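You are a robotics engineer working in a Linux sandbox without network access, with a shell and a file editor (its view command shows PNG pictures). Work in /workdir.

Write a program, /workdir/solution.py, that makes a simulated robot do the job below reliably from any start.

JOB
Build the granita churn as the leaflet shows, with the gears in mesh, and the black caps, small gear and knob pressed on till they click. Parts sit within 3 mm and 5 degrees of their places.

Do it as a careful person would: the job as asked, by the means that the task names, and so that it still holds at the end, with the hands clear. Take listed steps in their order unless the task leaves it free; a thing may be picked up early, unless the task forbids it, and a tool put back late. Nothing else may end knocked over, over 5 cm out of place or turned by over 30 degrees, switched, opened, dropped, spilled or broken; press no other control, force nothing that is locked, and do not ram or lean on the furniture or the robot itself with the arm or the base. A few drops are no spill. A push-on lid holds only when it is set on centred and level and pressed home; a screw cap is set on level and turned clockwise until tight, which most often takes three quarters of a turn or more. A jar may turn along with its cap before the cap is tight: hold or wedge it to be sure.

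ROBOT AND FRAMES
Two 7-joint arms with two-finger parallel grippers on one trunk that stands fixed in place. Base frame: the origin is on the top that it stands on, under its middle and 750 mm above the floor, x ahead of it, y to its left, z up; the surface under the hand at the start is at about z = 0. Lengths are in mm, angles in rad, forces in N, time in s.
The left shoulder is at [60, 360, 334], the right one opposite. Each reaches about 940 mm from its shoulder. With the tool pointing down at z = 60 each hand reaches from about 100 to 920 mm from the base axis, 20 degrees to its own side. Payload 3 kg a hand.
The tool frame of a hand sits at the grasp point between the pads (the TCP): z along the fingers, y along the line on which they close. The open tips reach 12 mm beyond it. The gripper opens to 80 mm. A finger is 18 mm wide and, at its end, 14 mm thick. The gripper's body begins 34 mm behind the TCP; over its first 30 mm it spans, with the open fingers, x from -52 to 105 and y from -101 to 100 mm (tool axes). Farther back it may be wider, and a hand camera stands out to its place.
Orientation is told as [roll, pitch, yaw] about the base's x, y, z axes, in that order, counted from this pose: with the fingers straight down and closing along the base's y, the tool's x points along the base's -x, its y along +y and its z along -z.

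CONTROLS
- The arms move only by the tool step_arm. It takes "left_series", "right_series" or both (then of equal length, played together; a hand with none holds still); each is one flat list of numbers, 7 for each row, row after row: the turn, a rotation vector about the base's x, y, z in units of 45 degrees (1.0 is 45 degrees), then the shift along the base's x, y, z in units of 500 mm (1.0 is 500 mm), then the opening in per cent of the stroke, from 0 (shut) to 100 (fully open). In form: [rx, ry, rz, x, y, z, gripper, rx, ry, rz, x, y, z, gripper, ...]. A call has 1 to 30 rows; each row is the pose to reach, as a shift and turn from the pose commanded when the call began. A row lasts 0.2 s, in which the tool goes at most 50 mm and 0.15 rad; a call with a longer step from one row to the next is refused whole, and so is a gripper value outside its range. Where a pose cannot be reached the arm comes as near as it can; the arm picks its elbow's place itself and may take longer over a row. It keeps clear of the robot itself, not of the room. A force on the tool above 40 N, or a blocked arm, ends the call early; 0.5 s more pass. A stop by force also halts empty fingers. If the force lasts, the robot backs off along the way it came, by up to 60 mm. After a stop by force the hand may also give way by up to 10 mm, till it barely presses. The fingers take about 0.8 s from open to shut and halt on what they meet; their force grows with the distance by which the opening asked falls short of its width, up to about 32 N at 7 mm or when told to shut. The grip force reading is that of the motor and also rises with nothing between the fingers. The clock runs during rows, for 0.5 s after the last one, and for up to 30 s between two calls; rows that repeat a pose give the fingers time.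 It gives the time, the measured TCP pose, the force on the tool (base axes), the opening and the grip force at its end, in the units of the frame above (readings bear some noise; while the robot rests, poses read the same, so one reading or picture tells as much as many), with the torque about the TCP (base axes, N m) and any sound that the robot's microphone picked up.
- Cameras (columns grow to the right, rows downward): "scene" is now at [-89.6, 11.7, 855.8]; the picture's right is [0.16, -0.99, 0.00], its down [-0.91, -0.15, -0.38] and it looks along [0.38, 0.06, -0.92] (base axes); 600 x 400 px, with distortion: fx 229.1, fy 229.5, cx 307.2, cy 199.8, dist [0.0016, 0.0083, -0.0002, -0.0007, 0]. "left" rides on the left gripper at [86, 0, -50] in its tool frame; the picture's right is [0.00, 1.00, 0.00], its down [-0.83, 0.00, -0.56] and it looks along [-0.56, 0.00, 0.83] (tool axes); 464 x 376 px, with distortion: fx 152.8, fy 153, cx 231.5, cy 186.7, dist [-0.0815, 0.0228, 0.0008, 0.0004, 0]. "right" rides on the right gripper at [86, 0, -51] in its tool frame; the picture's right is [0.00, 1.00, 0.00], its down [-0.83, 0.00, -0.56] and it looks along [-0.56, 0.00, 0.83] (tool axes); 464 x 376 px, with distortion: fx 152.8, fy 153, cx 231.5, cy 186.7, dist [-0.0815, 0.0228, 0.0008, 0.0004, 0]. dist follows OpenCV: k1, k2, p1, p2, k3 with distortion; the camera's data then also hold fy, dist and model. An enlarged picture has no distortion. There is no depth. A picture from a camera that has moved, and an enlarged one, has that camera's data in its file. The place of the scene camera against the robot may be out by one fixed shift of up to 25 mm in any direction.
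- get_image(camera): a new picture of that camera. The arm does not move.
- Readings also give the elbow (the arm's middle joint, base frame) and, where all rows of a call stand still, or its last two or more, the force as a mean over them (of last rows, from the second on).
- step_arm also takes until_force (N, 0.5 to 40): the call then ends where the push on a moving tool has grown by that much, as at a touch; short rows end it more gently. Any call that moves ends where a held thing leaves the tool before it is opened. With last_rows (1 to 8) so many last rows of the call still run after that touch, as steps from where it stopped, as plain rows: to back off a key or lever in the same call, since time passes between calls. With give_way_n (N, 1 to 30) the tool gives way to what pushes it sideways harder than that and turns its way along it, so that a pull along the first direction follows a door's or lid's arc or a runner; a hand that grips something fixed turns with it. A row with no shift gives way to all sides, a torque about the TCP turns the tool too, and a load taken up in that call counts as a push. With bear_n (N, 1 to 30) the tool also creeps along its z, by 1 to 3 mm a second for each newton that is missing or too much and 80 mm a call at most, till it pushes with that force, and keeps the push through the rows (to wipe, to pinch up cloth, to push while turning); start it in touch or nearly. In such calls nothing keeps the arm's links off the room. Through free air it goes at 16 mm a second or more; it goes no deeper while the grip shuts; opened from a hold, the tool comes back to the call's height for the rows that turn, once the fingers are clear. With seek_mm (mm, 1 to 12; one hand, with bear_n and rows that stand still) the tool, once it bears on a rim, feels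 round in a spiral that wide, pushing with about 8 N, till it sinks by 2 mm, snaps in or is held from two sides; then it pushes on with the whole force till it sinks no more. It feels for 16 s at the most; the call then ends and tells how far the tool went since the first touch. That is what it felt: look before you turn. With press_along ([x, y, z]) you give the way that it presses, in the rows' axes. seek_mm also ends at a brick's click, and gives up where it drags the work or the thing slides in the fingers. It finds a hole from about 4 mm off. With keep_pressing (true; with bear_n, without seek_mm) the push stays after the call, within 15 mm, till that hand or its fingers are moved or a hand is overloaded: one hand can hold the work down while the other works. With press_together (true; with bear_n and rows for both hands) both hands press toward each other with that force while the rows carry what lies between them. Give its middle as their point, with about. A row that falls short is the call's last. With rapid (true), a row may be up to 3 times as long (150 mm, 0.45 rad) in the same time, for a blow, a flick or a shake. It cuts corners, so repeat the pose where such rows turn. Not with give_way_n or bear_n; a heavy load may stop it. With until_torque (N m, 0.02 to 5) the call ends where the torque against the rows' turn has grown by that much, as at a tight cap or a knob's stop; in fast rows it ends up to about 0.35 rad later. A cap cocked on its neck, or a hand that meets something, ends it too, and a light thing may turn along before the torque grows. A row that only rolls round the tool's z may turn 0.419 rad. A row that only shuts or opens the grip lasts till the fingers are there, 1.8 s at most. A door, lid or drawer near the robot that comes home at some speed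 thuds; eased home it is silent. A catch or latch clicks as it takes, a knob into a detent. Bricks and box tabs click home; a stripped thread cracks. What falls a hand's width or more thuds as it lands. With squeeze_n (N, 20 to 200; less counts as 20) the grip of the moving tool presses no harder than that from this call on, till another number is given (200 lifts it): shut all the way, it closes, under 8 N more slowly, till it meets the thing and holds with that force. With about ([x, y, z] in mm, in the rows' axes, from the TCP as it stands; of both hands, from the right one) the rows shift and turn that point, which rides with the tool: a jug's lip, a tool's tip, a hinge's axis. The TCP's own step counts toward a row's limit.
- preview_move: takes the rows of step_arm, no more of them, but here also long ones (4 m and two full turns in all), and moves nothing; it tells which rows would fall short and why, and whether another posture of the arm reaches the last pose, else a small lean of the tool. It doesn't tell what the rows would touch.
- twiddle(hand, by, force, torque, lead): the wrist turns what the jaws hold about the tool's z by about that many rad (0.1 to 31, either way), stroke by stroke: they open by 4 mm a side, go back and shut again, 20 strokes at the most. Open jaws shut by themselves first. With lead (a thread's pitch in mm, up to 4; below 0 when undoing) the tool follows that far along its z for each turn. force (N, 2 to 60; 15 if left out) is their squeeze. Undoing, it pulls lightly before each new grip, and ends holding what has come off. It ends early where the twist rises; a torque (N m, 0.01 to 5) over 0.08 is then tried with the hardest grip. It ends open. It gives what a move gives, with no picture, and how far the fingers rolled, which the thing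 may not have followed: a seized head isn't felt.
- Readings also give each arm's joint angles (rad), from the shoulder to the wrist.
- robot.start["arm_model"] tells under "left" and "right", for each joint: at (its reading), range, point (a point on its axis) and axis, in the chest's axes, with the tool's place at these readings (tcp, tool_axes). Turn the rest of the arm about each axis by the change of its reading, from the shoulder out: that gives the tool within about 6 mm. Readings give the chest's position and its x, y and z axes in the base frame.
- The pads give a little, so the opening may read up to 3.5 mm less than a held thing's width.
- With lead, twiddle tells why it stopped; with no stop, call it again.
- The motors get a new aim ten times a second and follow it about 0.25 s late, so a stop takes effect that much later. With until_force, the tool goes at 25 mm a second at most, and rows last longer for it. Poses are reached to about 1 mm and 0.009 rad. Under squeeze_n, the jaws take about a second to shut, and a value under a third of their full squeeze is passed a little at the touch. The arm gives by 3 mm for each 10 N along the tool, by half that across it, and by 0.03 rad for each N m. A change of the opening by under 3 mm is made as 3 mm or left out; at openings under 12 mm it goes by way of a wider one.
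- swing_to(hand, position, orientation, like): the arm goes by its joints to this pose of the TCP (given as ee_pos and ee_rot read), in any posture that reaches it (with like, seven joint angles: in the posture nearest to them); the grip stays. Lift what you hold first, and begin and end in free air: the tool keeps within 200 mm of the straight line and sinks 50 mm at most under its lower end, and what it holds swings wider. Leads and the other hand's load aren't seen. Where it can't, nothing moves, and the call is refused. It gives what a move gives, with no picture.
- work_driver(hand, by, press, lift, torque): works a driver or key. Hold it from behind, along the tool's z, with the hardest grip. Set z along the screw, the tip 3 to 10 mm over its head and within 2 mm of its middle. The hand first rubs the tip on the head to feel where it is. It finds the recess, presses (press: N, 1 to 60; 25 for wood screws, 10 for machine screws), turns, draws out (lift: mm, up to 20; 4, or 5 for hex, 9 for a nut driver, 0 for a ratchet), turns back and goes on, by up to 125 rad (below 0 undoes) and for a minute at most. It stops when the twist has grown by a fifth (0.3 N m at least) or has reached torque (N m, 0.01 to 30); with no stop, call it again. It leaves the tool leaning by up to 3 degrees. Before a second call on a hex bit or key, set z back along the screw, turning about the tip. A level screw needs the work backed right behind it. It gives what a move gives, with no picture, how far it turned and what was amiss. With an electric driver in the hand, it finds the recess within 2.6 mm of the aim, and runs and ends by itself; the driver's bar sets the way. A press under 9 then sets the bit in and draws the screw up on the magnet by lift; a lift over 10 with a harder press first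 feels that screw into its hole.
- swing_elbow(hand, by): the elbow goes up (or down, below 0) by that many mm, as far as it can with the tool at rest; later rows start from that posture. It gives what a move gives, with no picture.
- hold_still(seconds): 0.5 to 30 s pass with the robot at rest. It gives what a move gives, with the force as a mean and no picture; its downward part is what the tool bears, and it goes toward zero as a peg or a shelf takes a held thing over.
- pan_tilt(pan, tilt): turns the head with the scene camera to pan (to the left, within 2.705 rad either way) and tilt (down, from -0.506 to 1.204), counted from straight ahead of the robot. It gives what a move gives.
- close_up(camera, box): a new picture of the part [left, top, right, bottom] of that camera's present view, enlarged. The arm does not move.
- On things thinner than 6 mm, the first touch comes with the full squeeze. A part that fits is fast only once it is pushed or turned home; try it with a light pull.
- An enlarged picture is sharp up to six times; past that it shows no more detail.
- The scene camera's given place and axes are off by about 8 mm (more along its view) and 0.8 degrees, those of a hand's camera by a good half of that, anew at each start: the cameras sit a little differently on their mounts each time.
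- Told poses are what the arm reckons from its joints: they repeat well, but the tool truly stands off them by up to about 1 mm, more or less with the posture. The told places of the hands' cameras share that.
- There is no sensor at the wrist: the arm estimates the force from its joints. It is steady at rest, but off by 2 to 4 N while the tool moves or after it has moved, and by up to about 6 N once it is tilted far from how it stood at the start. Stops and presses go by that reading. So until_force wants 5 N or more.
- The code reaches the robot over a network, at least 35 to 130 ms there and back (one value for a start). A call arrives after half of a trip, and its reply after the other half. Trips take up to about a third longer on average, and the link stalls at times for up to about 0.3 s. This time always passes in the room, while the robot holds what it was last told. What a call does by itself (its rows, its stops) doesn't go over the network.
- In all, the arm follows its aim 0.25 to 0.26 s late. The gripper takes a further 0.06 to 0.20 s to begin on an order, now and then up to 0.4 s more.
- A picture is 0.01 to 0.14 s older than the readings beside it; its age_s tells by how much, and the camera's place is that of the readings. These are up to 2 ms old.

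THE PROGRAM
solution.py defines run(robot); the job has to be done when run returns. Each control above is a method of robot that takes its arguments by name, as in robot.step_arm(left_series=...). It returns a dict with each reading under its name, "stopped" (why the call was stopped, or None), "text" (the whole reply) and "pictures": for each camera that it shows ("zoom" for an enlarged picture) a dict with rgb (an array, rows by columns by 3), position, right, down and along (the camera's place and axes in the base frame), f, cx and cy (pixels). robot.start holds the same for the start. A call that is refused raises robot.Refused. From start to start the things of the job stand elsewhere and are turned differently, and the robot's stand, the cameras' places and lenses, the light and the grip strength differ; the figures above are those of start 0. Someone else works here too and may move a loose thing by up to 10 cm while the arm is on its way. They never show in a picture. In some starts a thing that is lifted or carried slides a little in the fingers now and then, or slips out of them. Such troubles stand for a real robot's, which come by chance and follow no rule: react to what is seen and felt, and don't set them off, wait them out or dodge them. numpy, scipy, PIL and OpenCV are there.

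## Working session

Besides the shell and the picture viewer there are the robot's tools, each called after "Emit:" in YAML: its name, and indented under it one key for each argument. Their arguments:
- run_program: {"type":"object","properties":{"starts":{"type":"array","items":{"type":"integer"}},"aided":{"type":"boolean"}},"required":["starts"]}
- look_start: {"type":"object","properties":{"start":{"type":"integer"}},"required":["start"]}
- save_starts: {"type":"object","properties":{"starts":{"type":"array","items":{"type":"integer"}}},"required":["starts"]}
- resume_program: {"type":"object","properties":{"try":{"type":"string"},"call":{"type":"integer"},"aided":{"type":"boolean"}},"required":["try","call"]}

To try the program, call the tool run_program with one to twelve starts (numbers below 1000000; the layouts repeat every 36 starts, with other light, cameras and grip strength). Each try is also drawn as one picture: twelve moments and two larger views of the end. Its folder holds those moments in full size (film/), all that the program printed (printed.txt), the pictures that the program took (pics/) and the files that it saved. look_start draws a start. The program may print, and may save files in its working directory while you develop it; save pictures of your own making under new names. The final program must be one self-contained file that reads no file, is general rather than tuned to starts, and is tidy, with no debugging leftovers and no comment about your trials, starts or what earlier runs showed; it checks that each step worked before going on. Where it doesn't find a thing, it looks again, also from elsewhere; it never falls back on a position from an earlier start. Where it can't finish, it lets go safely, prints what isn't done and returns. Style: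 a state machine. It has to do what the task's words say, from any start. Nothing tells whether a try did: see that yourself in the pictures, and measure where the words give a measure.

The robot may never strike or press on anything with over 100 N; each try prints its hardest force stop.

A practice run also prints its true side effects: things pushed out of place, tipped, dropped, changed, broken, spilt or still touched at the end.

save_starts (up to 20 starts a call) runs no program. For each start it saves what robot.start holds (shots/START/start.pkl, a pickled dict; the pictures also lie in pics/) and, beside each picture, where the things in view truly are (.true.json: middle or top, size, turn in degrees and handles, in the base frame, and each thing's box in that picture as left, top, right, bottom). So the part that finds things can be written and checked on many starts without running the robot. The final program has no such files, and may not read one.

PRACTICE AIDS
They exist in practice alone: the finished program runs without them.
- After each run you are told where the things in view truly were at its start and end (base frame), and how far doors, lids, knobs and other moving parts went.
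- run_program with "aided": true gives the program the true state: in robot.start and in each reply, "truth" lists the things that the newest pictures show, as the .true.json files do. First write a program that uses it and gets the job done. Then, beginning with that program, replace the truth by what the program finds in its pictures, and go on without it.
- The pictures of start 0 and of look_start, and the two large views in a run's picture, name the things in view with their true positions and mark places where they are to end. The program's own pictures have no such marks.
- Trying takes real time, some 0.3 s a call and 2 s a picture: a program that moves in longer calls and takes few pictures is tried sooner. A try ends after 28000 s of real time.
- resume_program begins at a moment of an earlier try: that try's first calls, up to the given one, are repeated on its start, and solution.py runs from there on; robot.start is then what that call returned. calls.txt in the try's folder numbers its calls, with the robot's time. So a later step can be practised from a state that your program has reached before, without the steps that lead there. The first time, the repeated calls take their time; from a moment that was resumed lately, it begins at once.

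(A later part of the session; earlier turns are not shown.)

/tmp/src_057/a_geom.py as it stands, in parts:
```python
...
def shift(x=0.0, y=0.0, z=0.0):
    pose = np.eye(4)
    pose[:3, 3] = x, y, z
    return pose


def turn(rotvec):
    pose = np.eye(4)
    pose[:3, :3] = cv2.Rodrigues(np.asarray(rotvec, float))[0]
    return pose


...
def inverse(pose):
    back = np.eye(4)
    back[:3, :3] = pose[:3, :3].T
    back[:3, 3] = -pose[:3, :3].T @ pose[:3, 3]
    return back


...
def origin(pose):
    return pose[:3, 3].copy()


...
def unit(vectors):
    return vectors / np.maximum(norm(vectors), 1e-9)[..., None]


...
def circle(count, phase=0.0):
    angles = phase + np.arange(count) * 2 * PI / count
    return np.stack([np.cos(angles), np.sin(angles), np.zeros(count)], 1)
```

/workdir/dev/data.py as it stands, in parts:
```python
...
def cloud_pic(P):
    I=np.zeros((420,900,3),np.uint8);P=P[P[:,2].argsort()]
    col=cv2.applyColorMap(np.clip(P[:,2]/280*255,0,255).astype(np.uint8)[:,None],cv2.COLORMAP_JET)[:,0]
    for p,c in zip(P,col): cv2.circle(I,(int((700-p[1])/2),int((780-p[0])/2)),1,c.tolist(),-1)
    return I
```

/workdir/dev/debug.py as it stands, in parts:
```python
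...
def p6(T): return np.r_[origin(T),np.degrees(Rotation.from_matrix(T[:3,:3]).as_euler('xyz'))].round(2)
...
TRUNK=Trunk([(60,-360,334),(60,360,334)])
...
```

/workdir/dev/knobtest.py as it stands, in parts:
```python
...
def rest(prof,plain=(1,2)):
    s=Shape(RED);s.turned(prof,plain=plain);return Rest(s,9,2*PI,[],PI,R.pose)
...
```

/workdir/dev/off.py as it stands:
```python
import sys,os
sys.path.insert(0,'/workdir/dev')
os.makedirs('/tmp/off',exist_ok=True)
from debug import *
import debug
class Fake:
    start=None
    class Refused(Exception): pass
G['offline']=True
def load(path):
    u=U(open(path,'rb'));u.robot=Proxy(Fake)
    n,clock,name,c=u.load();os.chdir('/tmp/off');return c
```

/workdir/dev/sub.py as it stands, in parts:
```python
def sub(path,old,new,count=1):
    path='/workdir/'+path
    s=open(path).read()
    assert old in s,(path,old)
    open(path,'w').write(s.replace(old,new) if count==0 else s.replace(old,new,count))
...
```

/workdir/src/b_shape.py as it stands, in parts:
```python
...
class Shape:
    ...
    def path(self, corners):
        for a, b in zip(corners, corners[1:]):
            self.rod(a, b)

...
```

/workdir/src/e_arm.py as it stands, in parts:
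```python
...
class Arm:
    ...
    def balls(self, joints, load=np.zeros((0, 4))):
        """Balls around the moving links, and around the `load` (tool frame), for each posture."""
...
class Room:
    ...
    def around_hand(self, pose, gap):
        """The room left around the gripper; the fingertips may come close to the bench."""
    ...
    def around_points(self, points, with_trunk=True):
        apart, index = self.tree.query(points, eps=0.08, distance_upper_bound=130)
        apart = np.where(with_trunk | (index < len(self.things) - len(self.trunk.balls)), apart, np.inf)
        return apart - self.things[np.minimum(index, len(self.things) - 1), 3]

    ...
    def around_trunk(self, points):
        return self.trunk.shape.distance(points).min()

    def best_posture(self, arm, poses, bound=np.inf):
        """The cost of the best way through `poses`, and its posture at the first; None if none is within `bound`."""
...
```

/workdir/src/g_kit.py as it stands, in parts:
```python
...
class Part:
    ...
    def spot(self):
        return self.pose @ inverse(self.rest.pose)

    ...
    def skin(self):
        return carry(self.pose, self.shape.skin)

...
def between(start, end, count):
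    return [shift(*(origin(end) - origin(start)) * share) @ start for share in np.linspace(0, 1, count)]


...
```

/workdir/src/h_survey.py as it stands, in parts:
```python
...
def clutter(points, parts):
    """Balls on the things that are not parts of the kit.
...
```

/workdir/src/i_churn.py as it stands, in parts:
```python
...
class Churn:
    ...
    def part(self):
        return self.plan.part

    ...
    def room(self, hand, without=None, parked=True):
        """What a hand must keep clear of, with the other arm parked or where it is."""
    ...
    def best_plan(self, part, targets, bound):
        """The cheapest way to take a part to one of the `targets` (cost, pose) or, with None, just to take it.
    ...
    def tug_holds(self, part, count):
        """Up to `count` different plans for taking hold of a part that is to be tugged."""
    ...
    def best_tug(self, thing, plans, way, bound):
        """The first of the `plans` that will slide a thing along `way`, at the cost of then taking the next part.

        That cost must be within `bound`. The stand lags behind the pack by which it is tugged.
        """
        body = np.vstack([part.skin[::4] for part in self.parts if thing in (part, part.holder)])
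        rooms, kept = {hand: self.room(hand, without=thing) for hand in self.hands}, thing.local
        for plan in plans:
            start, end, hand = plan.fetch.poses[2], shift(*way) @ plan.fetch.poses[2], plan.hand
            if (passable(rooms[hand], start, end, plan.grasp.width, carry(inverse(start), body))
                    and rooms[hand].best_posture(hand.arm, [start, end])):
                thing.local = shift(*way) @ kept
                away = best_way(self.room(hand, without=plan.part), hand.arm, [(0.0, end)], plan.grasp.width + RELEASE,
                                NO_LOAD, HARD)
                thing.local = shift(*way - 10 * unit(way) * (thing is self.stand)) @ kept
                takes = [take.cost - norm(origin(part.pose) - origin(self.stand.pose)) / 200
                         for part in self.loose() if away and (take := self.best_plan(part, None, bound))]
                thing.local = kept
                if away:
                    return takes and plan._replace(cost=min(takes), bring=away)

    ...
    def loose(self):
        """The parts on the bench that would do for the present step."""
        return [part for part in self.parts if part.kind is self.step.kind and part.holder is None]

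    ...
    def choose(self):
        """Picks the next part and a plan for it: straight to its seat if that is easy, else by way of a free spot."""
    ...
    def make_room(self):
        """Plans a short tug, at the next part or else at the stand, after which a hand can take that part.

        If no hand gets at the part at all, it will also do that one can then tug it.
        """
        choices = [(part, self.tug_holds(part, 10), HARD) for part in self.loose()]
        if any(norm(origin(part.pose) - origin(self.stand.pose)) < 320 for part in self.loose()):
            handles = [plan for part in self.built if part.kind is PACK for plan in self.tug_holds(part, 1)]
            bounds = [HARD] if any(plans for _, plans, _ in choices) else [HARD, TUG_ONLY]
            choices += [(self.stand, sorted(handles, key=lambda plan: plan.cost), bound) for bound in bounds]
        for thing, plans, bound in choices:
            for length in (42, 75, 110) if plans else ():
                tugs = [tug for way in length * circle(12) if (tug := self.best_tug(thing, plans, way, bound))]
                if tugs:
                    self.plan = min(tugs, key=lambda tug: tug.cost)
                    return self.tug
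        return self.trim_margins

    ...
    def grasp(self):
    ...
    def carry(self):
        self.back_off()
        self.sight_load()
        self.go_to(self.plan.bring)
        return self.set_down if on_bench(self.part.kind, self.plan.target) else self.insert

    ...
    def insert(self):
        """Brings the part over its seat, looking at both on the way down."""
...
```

```bash
cd /workdir; ls -t dev/hard | head -2; cat > /tmp/t5.py <<'E'
import sys,time; sys.path.insert(0,'/workdir/dev')
from off import *
c=load('/workdir/dev/hard/'+sys.argv[1])
c.barred=[]
print(len(c.built),'stand',p6(c.stand.pose))
for p in c.parts[1:]:
    if p.holder is None: print(p.kind.name,p6(p.spot)[[0,1,5]])
k=c.loose()[0];kept=c.stand.local
print('holds',[(round(p.cost,1),p.hand.name) for p in c.tug_holds(k,4)])
for dy in (80,40,0,-40,-80):
    row=[]
    for dx in (-40,0,40,70,110):
        c.stand.local=shift(dx,dy)@kept
        a=c.best_plan(k,None,HARD); b=a or c.best_plan(k,None,3*HARD)
        row.append(f"{a.cost if a else -1:5.1f}/{b.cost if b else -1:5.1f}")
    print(dy,' | '.join(row),flush=True)
c.stand.local=kept
plans=[p for part in c.built[:4] for p in c.tug_holds(part,1)]
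print([(round(p.cost,1),p.hand.name,origin(p.fetch.poses[2]).round()) for p in plans])
thing=c.stand
body = np.vstack([part.skin[::4] for part in c.parts if thing in (part, part.holder)])
rooms={hand: c.room(hand, without=thing) for hand in c.hands}
for length in (42,75):
    row=[]
    for way in length*circle(12):
        ok=''
        for plan in plans:
            start, end, hand = plan.fetch.poses[2], shift(*way) @ plan.fetch.poses[2], plan.hand
            poses = between(start, end, 13);load_=carry(inverse(start), body)
            passed = np.vstack([carry(pose, load_) for pose in poses[4::2]]);room=rooms[hand]
            if room.around_trunk(passed) <= 4: ok+='t'
            elif room.around_points(passed, False).min() <= 3: ok+='p'
            elif not all(room.around_hand(pose, plan.grasp.width) > 1.5 for pose in poses): ok+='h'
            elif not room.best_posture(hand.arm, [start, end]): ok+='b'
            else: ok+='Y'
        row.append(f"{way[:2].round().astype(int).tolist()}{ok}")
    print(length,' '.join(row))
from data import cloud_pic
cv2.imwrite('/tmp/cloud.png',cloud_pic(np.vstack([c.clutter[:,:3],c.trunk.balls[:,:3]]+[p.skin for p in c.parts])))
E
python3 /tmp/t5.py s2021.pkl; grep "STATE tug\|NEW churn stand\|step_.*until_force': 34\|plan chil\|TROUBLE" runs/*_start226/log.txt | cut -c1-200
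```

```text
s2021.pkl
s4001.pkl
3 stand [ 351.84 -471.65   -0.16    0.      0.   -177.74]
chiller pack [ 205.73 -428.81   88.3 ]
can [ 411.17 -326.12   -2.36]
paddle [ 169.62 -650.22   62.89]
lid [ 283.91 -270.98    1.07]
bridge [ 340.39 -660.61   52.65]
large gear [ 160.04 -780.83  134.99]
cap [ 353.46 -784.47   -3.37]
cap [ 289.25 -798.55    2.15]
small gear [ 188.45 -288.65    3.57]
knob [ 143.77 -449.9    10.91]
holds []
80   8.3/  8.3 |   7.8/  7.8 |   7.8/  7.8 |   7.3/  7.3 |   4.8/  4.8
40  -1.0/ -1.0 |   8.4/  8.4 |   7.8/  7.8 |   7.8/  7.8 |   5.2/  5.2
0  -1.0/ -1.0 |  -1.0/ -1.0 |  14.0/ 14.0 |   7.3/  7.3 |   4.7/  4.7
-40  -1.0/ -1.0 |  -1.0/ -1.0 |   5.4/  5.4 |   4.2/  4.2 |   3.7/  3.7
-80   4.8/  4.8 |   3.9/  3.9 |   3.7/  3.7 |   3.3/  3.3 |   3.3/  3.3
[(np.float64(3.2), 'right', array([ 350., -415.,  101.])), (np.float64(3.9), 'right', array([ 297., -474.,  102.])), (np.float64(2.4), 'right', array([ 354., -528.,  101.]))]
42 [42, 0]YYY [36, 21]YYY [21, 36]ppp [0, 42]ppp [-21, 36]ppp [-36, 21]YYY [-42, 0]YYY [-36, -21]YYY [-21, -36]ppp [0, -42]ppp [21, -36]ppp [36, -21]YYY
75 [75, 0]ppp [65, 37]ppp [38, 65]ppp [0, 75]ppp [-37, 65]ppp [-65, 37]ppp [-75, 0]ppp [-65, -37]ppp [-38, -65]ppp [0, -75]ppp [38, -65]ppp [65, -38]ppp
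  73.5      plan chiller pack right cost 3.3 grasp 20 0.5 fetch 0.61 [ 468. -202.   89.    0.   11.   90.] bring 2.69 [ 350. -416.  101.    0.   11.    2.] cpu 3.0
 138.8      plan chiller pack right cost 4.46 grasp 66 1.2 fetch 1.8 [ 378. -203.   90.    0.   23.   12.] bring 2.66 [ 298. -474.  102.    0.   23.    3.] cpu 1.5
 181.1      plan chiller pack right cost 5.17 grasp 66 1.2 fetch 2.76 [ 248. -189.   90.    0.   23.   98.] bring 2.42 [ 355. -529.  102.    0.   23.  -87.] cpu 2.2
 225.8 STATE tug 3 chiller pack calls 179
 246.2    step_ r (15, [42.0, 0.0, 1.0], 0) {'until_force': 34} -> [360.7, -528.3, 100.1] F [-1.0, -0.7, -1.3] gap 19.7 stopped in row 5 (right hand): TOUCH 
 259.0 STATE tug 3 chiller pack calls 197
 280.5    step_ r (15, [36.4, -21.0, 1.0], 0) {'until_force': 34} -> [362.6, -530.4, 99.8] F [0.0, -1.3, -1.9] gap 19.7 stopped in row 5 (right hand): TOUCH 
 287.1      NEW churn stand [358.0, -474.0, 82.0] -174.0 0 was [[354, -471, 82]]
 293.6 STATE tug 3 chiller pack calls 215
 315.7    step_ r (15, [36.4, -21.0, 1.0], 0) {'until_force': 34} -> [365.1, -532.0, 99.6] F [-1.2, -0.5, -0.5] gap 19.7 stopped in row 5 (right hand): TOUCH 
 328.8 STATE tug 3 chiller pack calls 233
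 350.2    step_ r (15, [36.4, -21.0, 1.0], 0) {'until_force': 34} -> [369.9, -536.1, 99.4] F [1.1, -1.8, -1.6] gap 19.7 stopped in row 6 (right hand): TOUCH 
 356.6      NEW churn stand [363.0, -480.0, 82.0] -172.0 0 was [[354, -471, 82], [358, -474, 82]]
 363.1 STATE tug 3 chiller pack calls 251
 385.6    step_ r (15, [36.4, -21.0, 1.0], 0) {'until_force': 34} -> [385.8, -443.0, 101.7] F [-14.6, 9.7, 4.7] gap 19.7  
 392.0      NEW churn stand [390.0, -497.0, 82.0] -174.0 0 was [[354, -471, 82], [358, -474, 82], [363, -480, 82]]
 398.5      plan chiller pack right cost 12.62 grasp 20 6.4 fetch 10.78 [ 206. -431.   90.   -0.   46.  -71.] bring 1.85 [ 422. -180.   90.    0.   46.    0.] cpu 3.5
 431.7      plan chiller pack right cost 4.51 grasp 20 1.7 fetch 1.84 [ 441. -180.   89.    0.   11.    0.] bring 2.67 [ 443. -472.  101.    0.   11.   96.] cpu 0.2
 833.2 STATE tug 12 chiller pack calls 644
 867.0    step_ l (26, [0.0, 75.0, 1.0], 0) {'until_force': 34} -> [379.1, -371.2, 109.9] F [3.5, -14.7, 1.9] gap 65.7  
 878.1      NEW churn stand [385.0, -431.0, 82.0] -174.0 0 was [[354, -471, 82], [358, -474, 82], [363, -480, 82], [390, -497, 82]]
 884.6 STATE tug 12 knob calls 665
 906.2    step_ r (15, [0.0, -42.0, 1.0], 0) {'until_force': 34} -> [152.5, -494.9, 16.6] F [-3.6, -1.7, -0.9] gap 17.2  
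 922.0 TROUBLE the knob is not where it was
```

View /tmp/cloud.png

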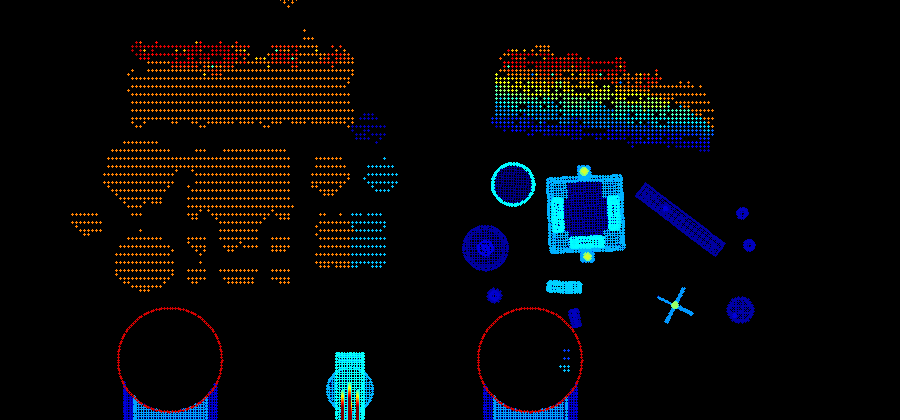

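```bash
cd /workdir; python3 - <<'E'
import sys; sys.path.insert(0,'dev')
from sub import sub, between
sub('src/i_churn.py','''        """The first of the `plans` that will slide a thing along `way`, at the cost of then taking the next part.

        That cost must be within `bound`. The stand lags behind the pack by which it is tugged.
        """''','''        """The first of the `plans` that will slide a thing along `way` so that the next part can then be taken.

        Its cost is that of taking the part, which must be within `bound`, and less for a wider gap to the stand.
        """''')
sub('src/i_churn.py','''                thing.local = shift(*way - 10 * unit(way) * (thing is self.stand)) @ kept
''','')
sub('src/i_churn.py','for length in (42, 75, 110) if plans','for length in (42, 75, 110, 24) if plans')
E
sed -i 's/for length in (42,75):/for length in (24,42,75):/' /tmp/t5.py
cat > /tmp/t6.py <<'E'
import sys; sys.path.insert(0,'/workdir/dev')
from off import *
import plan as PL
# only the steps up to the 4th pack
for seed in range(int(sys.argv[1]),int(sys.argv[2])):
    c=load('/workdir/dev/lay/10.pkl');c.trunk=TRUNK;dice=np.random.default_rng(seed)
    c=load('/workdir/dev/hard/s2021.pkl');c.setbacks=0;c.barred=[]
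    c.stand.local=shift(*dice.normal(size=2)*1.5)@c.stand.local
    for p in c.parts[1:]:
        if p.holder is None: p.lay(p.rest,shift(*dice.normal(size=2)*1.5)@p.spot@turn(Z*dice.normal()*.03))
    out=[]
    for n in range(6):
        t=time.process_time()
        if c.choose()!=c.make_room: out.append(f'take {c.plan.cost:.1f}');break
        if c.make_room()==c.trim_margins: out.append('TRIM');break
        pl=c.plan;way=origin(pl.bring.poses[2])-origin(pl.fetch.poses[2]);th=c.part.holder or c.part
        real=way-unit(way)*dice.uniform(6,13)*(th is c.stand)
        th.local=shift(*real)@th.spot@(pl.grasp.swing if th is c.part else turn(Z*dice.normal()*.05))@th.rest.pose
        out.append(f'TUG {th.kind.name} {way.round()[:2]} at {origin(pl.fetch.poses[2]).round()} w{pl.grasp.width} {time.process_time()-t:.0f}s')
    print(seed,' | '.join(out),flush=True)
E
(timeout 150 python3 /tmp/t6.py 0 6 > /tmp/o1 2>&1 & timeout 150 python3 /tmp/t6.py 6 12 > /tmp/o2 2>&1; wait); cat /tmp/o1 /tmp/o2; grep -A14 "225.8 STATE tug" runs/*_start226/log.txt | cut -c1-200
```

```text
0 TUG stand [ 36. -21.] at [ 354. -529.  101.] w66 6s | take 10.0
1 TUG stand [ 36. -21.] at [ 355. -527.  101.] w66 6s | take 10.0
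2 TUG stand [ 36. -21.] at [ 354. -529.  101.] w66 7s | take 10.5
3 TUG stand [ 36. -21.] at [ 357. -532.  101.] w66 6s | take 10.2
4 TUG stand [ 36. -21.] at [ 353. -529.  101.] w66 6s | take 9.6
5 TUG stand [42.  0.] at [ 353. -530.  101.] w66 8s | TUG stand [ 21. -12.] at [ 384. -530.   99.] w20 19s | take 15.4
6 TUG stand [ 36. -21.] at [ 356. -526.  101.] w66 7s | TUG stand [21. 36.] at [ 384. -542.   99.] w20 7s | take 9.3
7 TUG stand [ 36. -21.] at [ 354. -528.  101.] w66 6s | take 10.1
8 TUG stand [ 36. -21.] at [ 351. -530.  101.] w66 7s | TUG stand [24.  0.] at [ 386. -547.   99.] w20 19s | take 8.4
9 TUG stand [ 36. -21.] at [ 353. -528.  101.] w66 7s | TUG stand [36. 21.] at [ 379. -544.   99.] w20 7s | take 9.6
10 TUG stand [ 36. -21.] at [ 352. -529.  101.] w66 7s | TUG stand [36. 21.] at [ 382. -546.   99.] w20 8s | take 10.0
11 TUG stand [36. 21.] at [ 354. -526.  101.] w66 6s | TUG chiller pack [ 21. -36.] at [ 207. -442.   90.] w20 3s | take 5.5
 225.8 STATE tug 3 chiller pack calls 179
 235.1    swing r   -> [354.8, -528.3, 230.0] F [-0.8, -1.1, 0.5] gap 79.7  
 236.5    step_ r (1, [0.0, 0.0, 0.0], 32)  -> [354.8, -528.3, 230.2] F [-1.5, -1.0, 0.2] gap 32.4  
 240.9    step_ r (4, [0.2, -0.1, -95.2], 32) {'until_force': 16.0} -> [355.0, -528.4, 134.4] F [-0.3, -1.5, -0.2] gap 32.4  
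 242.7    step_ r (5, [-0.0, 0.0, -29.4], 32) {'until_force': 8.0} -> [355.2, -528.5, 105.6] F [-1.7, -1.0, -0.1] gap 32.4  
 243.6    step_ r (2, [-0.2, 0.1, -5.6], 32)  -> [355.4, -528.3, 100.0] F [-0.7, -0.4, 0.2] gap 32.4  
 244.6    step_ r (1, [0.0, 0.0, 0.0], 0)  -> [355.5, -528.3, 100.0] F [-0.5, -0.3, 0.1] gap 19.7  
 246.2    step_ r (15, [42.0, 0.0, 1.0], 0) {'until_force': 34} -> [360.7, -528.3, 100.1] F [-1.0, -0.7, -1.3] gap 19.7 stopped in row 5 (right hand): TOUCH 
 247.2    step_ r (1, [0.0, 0.0, 0.0], 29)  -> [360.6, -528.3, 100.1] F [-0.8, -0.8, -1.8] gap 28.7  
 248.3    step_ r (3, [0.0, 0.0, 34.9], 29)  -> [359.9, -527.9, 134.6] F [-0.1, 0.0, -2.2] gap 28.7  
 249.9    step_ r (5, [37.1, -0.5, 95.4], 29)  -> [397.3, -528.5, 230.8] F [-1.8, -0.4, -2.8] gap 28.7  
 249.9 STATE seek_stand 3 chiller pack calls 190
 251.1    step_ r (1, [0.0, 0.0, 0.0], 80)  -> [397.2, -528.6, 230.5] F [-1.7, -0.5, -2.7] gap 80.0  
 252.6    swing r   -> [358.7, -472.3, 380.4] F [-0.3, -1.1, -3.6] gap 80.0  
 252.6      NEW chiller pack [300.0, -476.0, 59.0] 94.0 0 was 
```

```bash
cd /workdir; python3 - <<'E'
import sys; sys.path.insert(0,'dev')
from sub import sub, between
sub('src/i_churn.py','''            bounds = [HARD] if any(plans for _, plans, _ in choices) else [HARD, TUG_ONLY]
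            choices += [(self.stand, sorted(handles, key=lambda plan: plan.cost), bound) for bound in bounds]
''','''            handles.sort(key=lambda plan: (plan.part is self.part, plan.cost))
            bounds = [HARD] if any(plans for _, plans, _ in choices) else [HARD, TUG_ONLY]
            choices += [(self.stand, handles, bound) for bound in bounds]
''')
sub('src/i_churn.py','''        If no hand gets at the part at all, it will also do that one can then tug it.
''','''        If no hand gets at the part at all, it will also do that one can then tug it. The packs take turns as handles.
''')
E
awk 'length>120{print FILENAME": "FNR}' src/*.py; sed -n '/def make_room/,/def tug(/p' src/i_churn.py; cp dev/stub.py solution.py
```

```text
    def make_room(self):
        """Plans a short tug, at the next part or else at the stand, after which a hand can take that part.

        If no hand gets at the part at all, it will also do that one can then tug it. The packs take turns as handles.
        """
        choices = [(part, self.tug_holds(part, 10), HARD) for part in self.loose()]
        if any(norm(origin(part.pose) - origin(self.stand.pose)) < 320 for part in self.loose()):
            handles = [plan for part in self.built if part.kind is PACK for plan in self.tug_holds(part, 1)]
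            handles.sort(key=lambda plan: (plan.part is self.part, plan.cost))
            bounds = [HARD] if any(plans for _, plans, _ in choices) else [HARD, TUG_ONLY]
            choices += [(self.stand, handles, bound) for bound in bounds]
        for thing, plans, bound in choices:
            for length in (42, 75, 110, 24) if plans else ():
                tugs = [tug for way in length * circle(12) if (tug := self.best_tug(thing, plans, way, bound))]
                if tugs:
                    self.plan = min(tugs, key=lambda tug: tug.cost)
                    return self.tug
        return self.trim_margins

    def trim_margins(self):
        """Gives up some of the safety margins near the next part; the hand will feel its way there."""
        for part in self.loose():
            self.clutter[norm(self.clutter[:, :2] - origin(part.pose)[:2]) < 150, 2] -= 12
            if self.trunk.shape.distance(part.skin).min() < 30:
                self.trunk = Trunk(self.trunk.shoulders, margin=1.0)
        self.setbacks += 6
        raise Trouble(f'there is no clear way to take the {self.step.kind.name}')

    def tug(self):
```

Emit:
run_program:
  starts: [402,334,370,355,358,343,359]
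  aided: true

```text
start 402: the program ran to its end; ended at 948 s after 606 calls; force stops 0; side effects: none; picture: runs/064_start402/film.png
truly, at the start (base frame, mm): churn stand middle [369.0, -380.0, 82.0], turned -90.0 degrees; chiller pack middle [106.0, -135.0, 47.0], turned 127.0 degrees; chiller pack middle [455.0, -60.0, 47.0], turned 160.0 degrees; chiller pack middle [350.0, -25.0, 47.0], turned -11.0 degrees; chiller pack middle [147.0, -223.0, 47.0], turned 119.0 degrees; freezing can middle [433.0, -175.0, 53.0], turned -66.0 degrees; can lid middle [253.0, -181.0, 14.0], turned 106.0 degrees; gear bridge middle [245.0, -380.0, 13.0], turned -90.0 degrees; large gear middle [487.0, -384.0, 13.0], turned -100.0 degrees; locking cap middle [331.0, -568.0, 9.0], turned -99.0 degrees; small gear middle [459.0, -568.0, 11.0], turned 6.0 degrees; crank knob middle [158.0, -298.0, 9.0], turned -62.0 degrees; press spindle middle [425.0, 35.0, 31.0], turned -90.0 degrees; spindle holder middle [425.0, 35.0, 15.0], turned -90.0 degrees; handwheel middle [515.0, 60.0, 9.0], turned -90.0 degrees; oak stave middle [340.0, 64.0, 47.0], turned -90.0 degrees
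truly, at the end (base frame, mm): churn stand middle [369.0, -380.0, 82.0], turned -90.0 degrees; chiller pack middle [427.0, -379.0, 59.0], turned 90.0 degrees; chiller pack middle [315.0, -380.0, 59.0], turned 90.0 degrees; chiller pack middle [371.0, -436.0, 59.0], turned -180.0 degrees; chiller pack middle [370.0, -323.0, 59.0], turned 0.0 degrees; freezing can middle [371.0, -379.0, 65.0], turned -142.0 degrees; can lid middle [370.0, -380.0, 124.0], turned 136.0 degrees; gear bridge middle [370.0, -379.0, 153.0], turned -90.0 degrees; large gear middle [487.0, -384.0, 13.0], turned -100.0 degrees; locking cap middle [107.0, -430.0, 10.0], turned -119.0 degrees; locking cap middle [370.0, -465.0, 159.0], turned -40.0 degrees; small gear middle [459.0, -568.0, 11.0], turned 6.0 degrees; crank knob middle [158.0, -298.0, 9.0], turned -62.0 degrees
carry: the left hand has lost its load
carry: the left hand has lost its load
check: the stand is not where it was
grasp: the bridge is not where it was
carry: the right hand has lost its load
trim_margins: there is no clear way to take the cap
trim_margins: there is no clear way to take the cap
trim_margins: there is no clear way to take the cap
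trim_margins: there is no clear way to take the cap
trim_margins: there is no clear way to take the cap
Not done: cap, small gear, large gear, knob
real 861 cpu 299 MB 849

start 334: the program ran to its end; ended at 868 s after 656 calls; force stops 0; side effects: none; picture: runs/064_start334/film.png
truly, at the start (base frame, mm): churn stand middle [354.0, -471.0, 82.0], turned -177.0 degrees; chiller pack middle [207.0, -430.0, 47.0], turned -88.0 degrees; chiller pack middle [379.0, -203.0, 47.0], turned 103.0 degrees; chiller pack middle [470.0, -202.0, 47.0], turned -91.0 degrees; chiller pack middle [250.0, -189.0, 47.0], turned -172.0 degrees; freezing can middle [414.0, -322.0, 53.0], turned -106.0 degrees; churn paddle middle [172.0, -651.0, 75.0], turned -26.0 degrees; can lid middle [283.0, -272.0, 14.0], turned -81.0 degrees; gear bridge middle [340.0, -660.0, 13.0], turned 52.0 degrees; large gear middle [159.0, -785.0, 13.0], turned -146.0 degrees; locking cap middle [292.0, -801.0, 9.0], turned 101.0 degrees; locking cap middle [353.0, -784.0, 9.0], turned -14.0 degrees; small gear middle [187.0, -292.0, 11.0], turned -110.0 degrees; crank knob middle [145.0, -449.0, 9.0], turned -171.0 degrees; handwheel middle [515.0, -40.0, 9.0], turned -90.0 degrees; press spindle middle [425.0, -65.0, 31.0], turned -90.0 degrees
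truly, at the end (base frame, mm): churn stand middle [381.0, -489.0, 82.0], turned 179.0 degrees; chiller pack middle [436.0, -492.0, 59.0], turned -91.0 degrees; chiller pack middle [324.0, -488.0, 59.0], turned 89.0 degrees; chiller pack middle [382.0, -433.0, 59.0], turned 180.0 degrees; chiller pack middle [378.0, -545.0, 59.0], turned -1.0 degrees; freezing can middle [381.0, -490.0, 65.0], turned -122.0 degrees; can lid middle [380.0, -491.0, 124.0], turned -157.0 degrees; gear bridge middle [381.0, -490.0, 153.0], turned 179.0 degrees; large gear middle [344.0, -490.0, 164.0], turned 177.0 degrees; locking cap middle [466.0, -491.0, 159.0], turned 143.0 degrees; locking cap middle [296.0, -488.0, 159.0], turned 0.0 degrees; small gear middle [380.0, -491.0, 162.0], turned 179.0 degrees; crank knob middle [345.0, -474.0, 180.0], turned -85.0 degrees
The churn is built.
real 694 cpu 108 MB 678

start 370: the program ran to its end; ended at 1037 s after 746 calls; force stops 0; side effects: none; picture: runs/064_start370/film.png
truly, at the start (base frame, mm): churn stand middle [354.0, -471.0, 82.0], turned -177.0 degrees; chiller pack middle [207.0, -430.0, 47.0], turned -88.0 degrees; chiller pack middle [379.0, -203.0, 47.0], turned 103.0 degrees; chiller pack middle [470.0, -202.0, 47.0], turned -91.0 degrees; chiller pack middle [250.0, -189.0, 47.0], turned -172.0 degrees; freezing can middle [414.0, -322.0, 53.0], turned -106.0 degrees; churn paddle middle [172.0, -651.0, 75.0], turned -26.0 degrees; can lid middle [283.0, -272.0, 14.0], turned -81.0 degrees; gear bridge middle [340.0, -660.0, 13.0], turned 52.0 degrees; large gear middle [159.0, -785.0, 13.0], turned -146.0 degrees; locking cap middle [292.0, -801.0, 9.0], turned 101.0 degrees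; locking cap middle [353.0, -784.0, 9.0], turned -14.0 degrees; small gear middle [187.0, -292.0, 11.0], turned -110.0 degrees; crank knob middle [145.0, -449.0, 9.0], turned -171.0 degrees; press spindle middle [425.0, -65.0, 31.0], turned -90.0 degrees; handwheel middle [515.0, -40.0, 9.0], turned -90.0 degrees
truly, at the end (base frame, mm): churn stand middle [393.0, -458.0, 82.0], turned 180.0 degrees; chiller pack middle [450.0, -459.0, 59.0], turned 89.0 degrees; chiller pack middle [336.0, -459.0, 59.0], turned 90.0 degrees; chiller pack middle [393.0, -403.0, 59.0], turned -180.0 degrees; chiller pack middle [393.0, -515.0, 59.0], turned 0.0 degrees; freezing can middle [394.0, -459.0, 65.0], turned -90.0 degrees; can lid middle [395.0, -459.0, 124.0], turned 162.0 degrees; gear bridge middle [394.0, -459.0, 153.0], turned 180.0 degrees; large gear middle [358.0, -459.0, 164.0], turned -173.0 degrees; locking cap middle [478.0, -459.0, 159.0], turned 26.0 degrees; locking cap middle [308.0, -458.0, 159.0], turned -14.0 degrees; small gear middle [395.0, -460.0, 162.0], turned -14.0 degrees; crank knob middle [356.0, -444.0, 180.0], turned -145.0 degrees
carry: the left hand has lost its load
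carry: the right hand has lost its load
The churn is built.
real 810 cpu 148 MB 696

start 355: the program ran to its end; ended at 1022 s after 732 calls; force stops 0; side effects: none; picture: runs/064_start355/film.png
truly, at the start (base frame, mm): churn stand middle [388.0, -403.0, 82.0], turned -88.0 degrees; chiller pack middle [453.0, -39.0, 47.0], turned 83.0 degrees; chiller pack middle [209.0, -56.0, 47.0], turned 20.0 degrees; chiller pack middle [454.0, -122.0, 47.0], turned 24.0 degrees; chiller pack middle [360.0, -32.0, 47.0], turned -167.0 degrees; freezing can middle [418.0, -231.0, 53.0], turned 73.0 degrees; churn paddle middle [271.0, -764.0, 75.0], turned -15.0 degrees; can lid middle [176.0, -184.0, 14.0], turned -90.0 degrees; gear bridge middle [232.0, -387.0, 13.0], turned -78.0 degrees; large gear middle [350.0, -597.0, 13.0], turned 68.0 degrees; locking cap middle [460.0, -675.0, 9.0], turned 73.0 degrees; small gear middle [172.0, -640.0, 11.0], turned 104.0 degrees; crank knob middle [392.0, -678.0, 9.0], turned 110.0 degrees; press spindle middle [425.0, 35.0, 31.0], turned -90.0 degrees; handwheel middle [515.0, 60.0, 9.0], turned -90.0 degrees; spindle holder middle [425.0, 35.0, 15.0], turned -90.0 degrees
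truly, at the end (base frame, mm): churn stand middle [424.0, -374.0, 82.0], turned -91.0 degrees; chiller pack middle [425.0, -319.0, 59.0], turned 178.0 degrees; chiller pack middle [423.0, -430.0, 59.0], turned -2.0 degrees; chiller pack middle [369.0, -372.0, 59.0], turned -90.0 degrees; chiller pack middle [480.0, -376.0, 59.0], turned 89.0 degrees; freezing can middle [425.0, -375.0, 65.0], turned -78.0 degrees; can lid middle [424.0, -376.0, 124.0], turned -61.0 degrees; gear bridge middle [425.0, -375.0, 153.0], turned -91.0 degrees; large gear middle [425.0, -412.0, 164.0], turned -99.0 degrees; locking cap middle [427.0, -289.0, 159.0], turned -30.0 degrees; locking cap middle [423.0, -459.0, 159.0], turned 178.0 degrees; small gear middle [424.0, -376.0, 162.0], turned -130.0 degrees; crank knob middle [409.0, -409.0, 180.0], turned -40.0 degrees
The churn is built.
real 841 cpu 177 MB 850

start 358: the program ran to its end; ended at 954 s after 700 calls; force stops 0; side effects: none; picture: runs/064_start358/film.png
truly, at the start (base frame, mm): churn stand middle [331.0, -19.0, 82.0], turned 131.0 degrees; chiller pack middle [326.0, 346.0, 47.0], turned -82.0 degrees; chiller pack middle [144.0, 253.0, 47.0], turned -114.0 degrees; chiller pack middle [485.0, 293.0, 47.0], turned 30.0 degrees; chiller pack middle [514.0, 399.0, 47.0], turned 169.0 degrees; freezing can middle [379.0, 239.0, 53.0], turned -84.0 degrees; churn paddle middle [416.0, -227.0, 75.0], turned 158.0 degrees; can lid middle [233.0, 217.0, 14.0], turned -101.0 degrees; gear bridge middle [101.0, 88.0, 13.0], turned 95.0 degrees; large gear middle [415.0, -369.0, 13.0], turned -138.0 degrees; locking cap middle [191.0, -179.0, 9.0], turned 101.0 degrees; locking cap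 middle [320.0, -223.0, 9.0], turned 3.0 degrees; small gear middle [171.0, -281.0, 11.0], turned -147.0 degrees; crank knob middle [481.0, -49.0, 9.0], turned -87.0 degrees; leaflet middle [611.0, 38.0, 133.0], turned -92.0 degrees; granita pot middle [280.0, -565.0, 28.0], turned -90.0 degrees
truly, at the end (base frame, mm): churn stand middle [253.0, 22.0, 82.0], turned 128.0 degrees; chiller pack middle [209.0, -12.0, 59.0], turned 128.0 degrees; chiller pack middle [288.0, -23.0, 59.0], turned 38.0 degrees; chiller pack middle [219.0, 65.0, 59.0], turned 38.0 degrees; chiller pack middle [296.0, 54.0, 59.0], turned -52.0 degrees; freezing can middle [253.0, 20.0, 65.0], turned 108.0 degrees; churn paddle middle [253.0, 20.0, 91.0], turned -49.0 degrees; can lid middle [254.0, 19.0, 124.0], turned -72.0 degrees; gear bridge middle [252.0, 20.0, 153.0], turned 128.0 degrees; large gear middle [229.0, 49.0, 164.0], turned 127.0 degrees; locking cap middle [305.0, -46.0, 159.0], turned 63.0 degrees; locking cap middle [199.0, 88.0, 159.0], turned -168.0 degrees; small gear middle [253.0, 20.0, 162.0], turned -169.0 degrees; crank knob middle [241.0, 58.0, 180.0], turned -43.0 degrees
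grasp: the lid is not where it was
The churn is built.
real 736 cpu 117 MB 721

start 343: the program ran to its end; ended at 1083 s after 801 calls; force stops 1, the hardest at 40 N; side effects: none; picture: runs/064_start343/film.png
truly, at the start (base frame, mm): churn stand middle [395.0, 12.0, 82.0], turned -90.0 degrees; chiller pack middle [433.0, 203.0, 47.0], turned -2.0 degrees; chiller pack middle [207.0, 303.0, 47.0], turned 100.0 degrees; chiller pack middle [140.0, 170.0, 47.0], turned -72.0 degrees; chiller pack middle [499.0, 294.0, 47.0], turned -179.0 degrees; freezing can middle [315.0, 246.0, 53.0], turned 90.0 degrees; churn paddle middle [414.0, -140.0, 75.0], turned 86.0 degrees; can lid middle [128.0, 53.0, 14.0], turned 103.0 degrees; gear bridge middle [272.0, 37.0, 13.0], turned 92.0 degrees; large gear middle [497.0, -249.0, 13.0], turned -111.0 degrees; locking cap middle [305.0, -293.0, 9.0], turned 105.0 degrees; locking cap middle [235.0, -147.0, 9.0], turned -162.0 degrees; small gear middle [505.0, -24.0, 11.0], turned -100.0 degrees; crank knob middle [149.0, -128.0, 9.0], turned -53.0 degrees; leaflet middle [632.0, 20.0, 133.0], turned -90.0 degrees; granita pot middle [280.0, -565.0, 28.0], turned -90.0 degrees
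truly, at the end (base frame, mm): churn stand middle [345.0, 93.0, 82.0], turned -90.0 degrees; chiller pack middle [346.0, 36.0, 59.0], turned 0.0 degrees; chiller pack middle [347.0, 148.0, 59.0], turned 180.0 degrees; chiller pack middle [402.0, 92.0, 59.0], turned -91.0 degrees; chiller pack middle [290.0, 93.0, 59.0], turned 90.0 degrees; freezing can middle [346.0, 92.0, 65.0], turned -15.0 degrees; churn paddle middle [345.0, 91.0, 91.0], turned 93.0 degrees; can lid middle [346.0, 92.0, 124.0], turned 105.0 degrees; gear bridge middle [346.0, 92.0, 153.0], turned -90.0 degrees; large gear middle [346.0, 56.0, 164.0], turned -90.0 degrees; locking cap middle [346.0, 178.0, 159.0], turned -65.0 degrees; locking cap middle [345.0, 8.0, 159.0], turned 108.0 degrees; small gear middle [346.0, 92.0, 162.0], turned -179.0 degrees; crank knob middle [331.0, 56.0, 180.0], turned -40.0 degrees
set_down: the right hand has lost its load
carry: the right hand has lost its load
carry: the right hand has lost its load
grasp: the large gear is not where it was
The churn is built.
real 861 cpu 167 MB 954

start 359: the program ran to its end; ended at 816 s after 627 calls; force stops 0; side effects: none; picture: runs/064_start359/film.png
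truly, at the start (base frame, mm): churn stand middle [410.0, -34.0, 82.0], turned 80.0 degrees; chiller pack middle [557.0, 335.0, 47.0], turned 179.0 degrees; chiller pack middle [99.0, 160.0, 47.0], turned 72.0 degrees; chiller pack middle [365.0, 159.0, 47.0], turned -156.0 degrees; chiller pack middle [179.0, 281.0, 47.0], turned -18.0 degrees; freezing can middle [225.0, 135.0, 53.0], turned -147.0 degrees; churn paddle middle [523.0, -240.0, 75.0], turned 42.0 degrees; can lid middle [309.0, 323.0, 14.0], turned 56.0 degrees; gear bridge middle [170.0, -62.0, 13.0], turned 164.0 degrees; large gear middle [122.0, -191.0, 13.0], turned 100.0 degrees; locking cap middle [261.0, -170.0, 9.0], turned -56.0 degrees; locking cap middle [182.0, -219.0, 9.0], turned -171.0 degrees; small gear middle [257.0, -393.0, 11.0], turned 137.0 degrees; crank knob middle [350.0, -302.0, 9.0], turned -132.0 degrees; leaflet middle [624.0, 48.0, 133.0], turned -88.0 degrees
truly, at the end (base frame, mm): churn stand middle [410.0, -34.0, 82.0], turned 80.0 degrees; chiller pack middle [420.0, 22.0, 59.0], turned -10.0 degrees; chiller pack middle [355.0, -24.0, 59.0], turned -100.0 degrees; chiller pack middle [465.0, -43.0, 59.0], turned -100.0 degrees; chiller pack middle [401.0, -89.0, 59.0], turned 170.0 degrees; freezing can middle [410.0, -33.0, 65.0], turned -51.0 degrees; churn paddle middle [410.0, -33.0, 91.0], turned 80.0 degrees; can lid middle [410.0, -34.0, 124.0], turned -179.0 degrees; gear bridge middle [410.0, -33.0, 153.0], turned 80.0 degrees; large gear middle [416.0, 3.0, 164.0], turned 80.0 degrees; locking cap middle [424.0, 50.0, 159.0], turned -81.0 degrees; locking cap middle [395.0, -117.0, 159.0], turned -16.0 degrees; small gear middle [410.0, -33.0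, 162.0], turned 51.0 degrees; crank knob middle [432.0, 0.0, 180.0], turned 44.0 degrees
The churn is built.
real 602 cpu 82 MB 709
```

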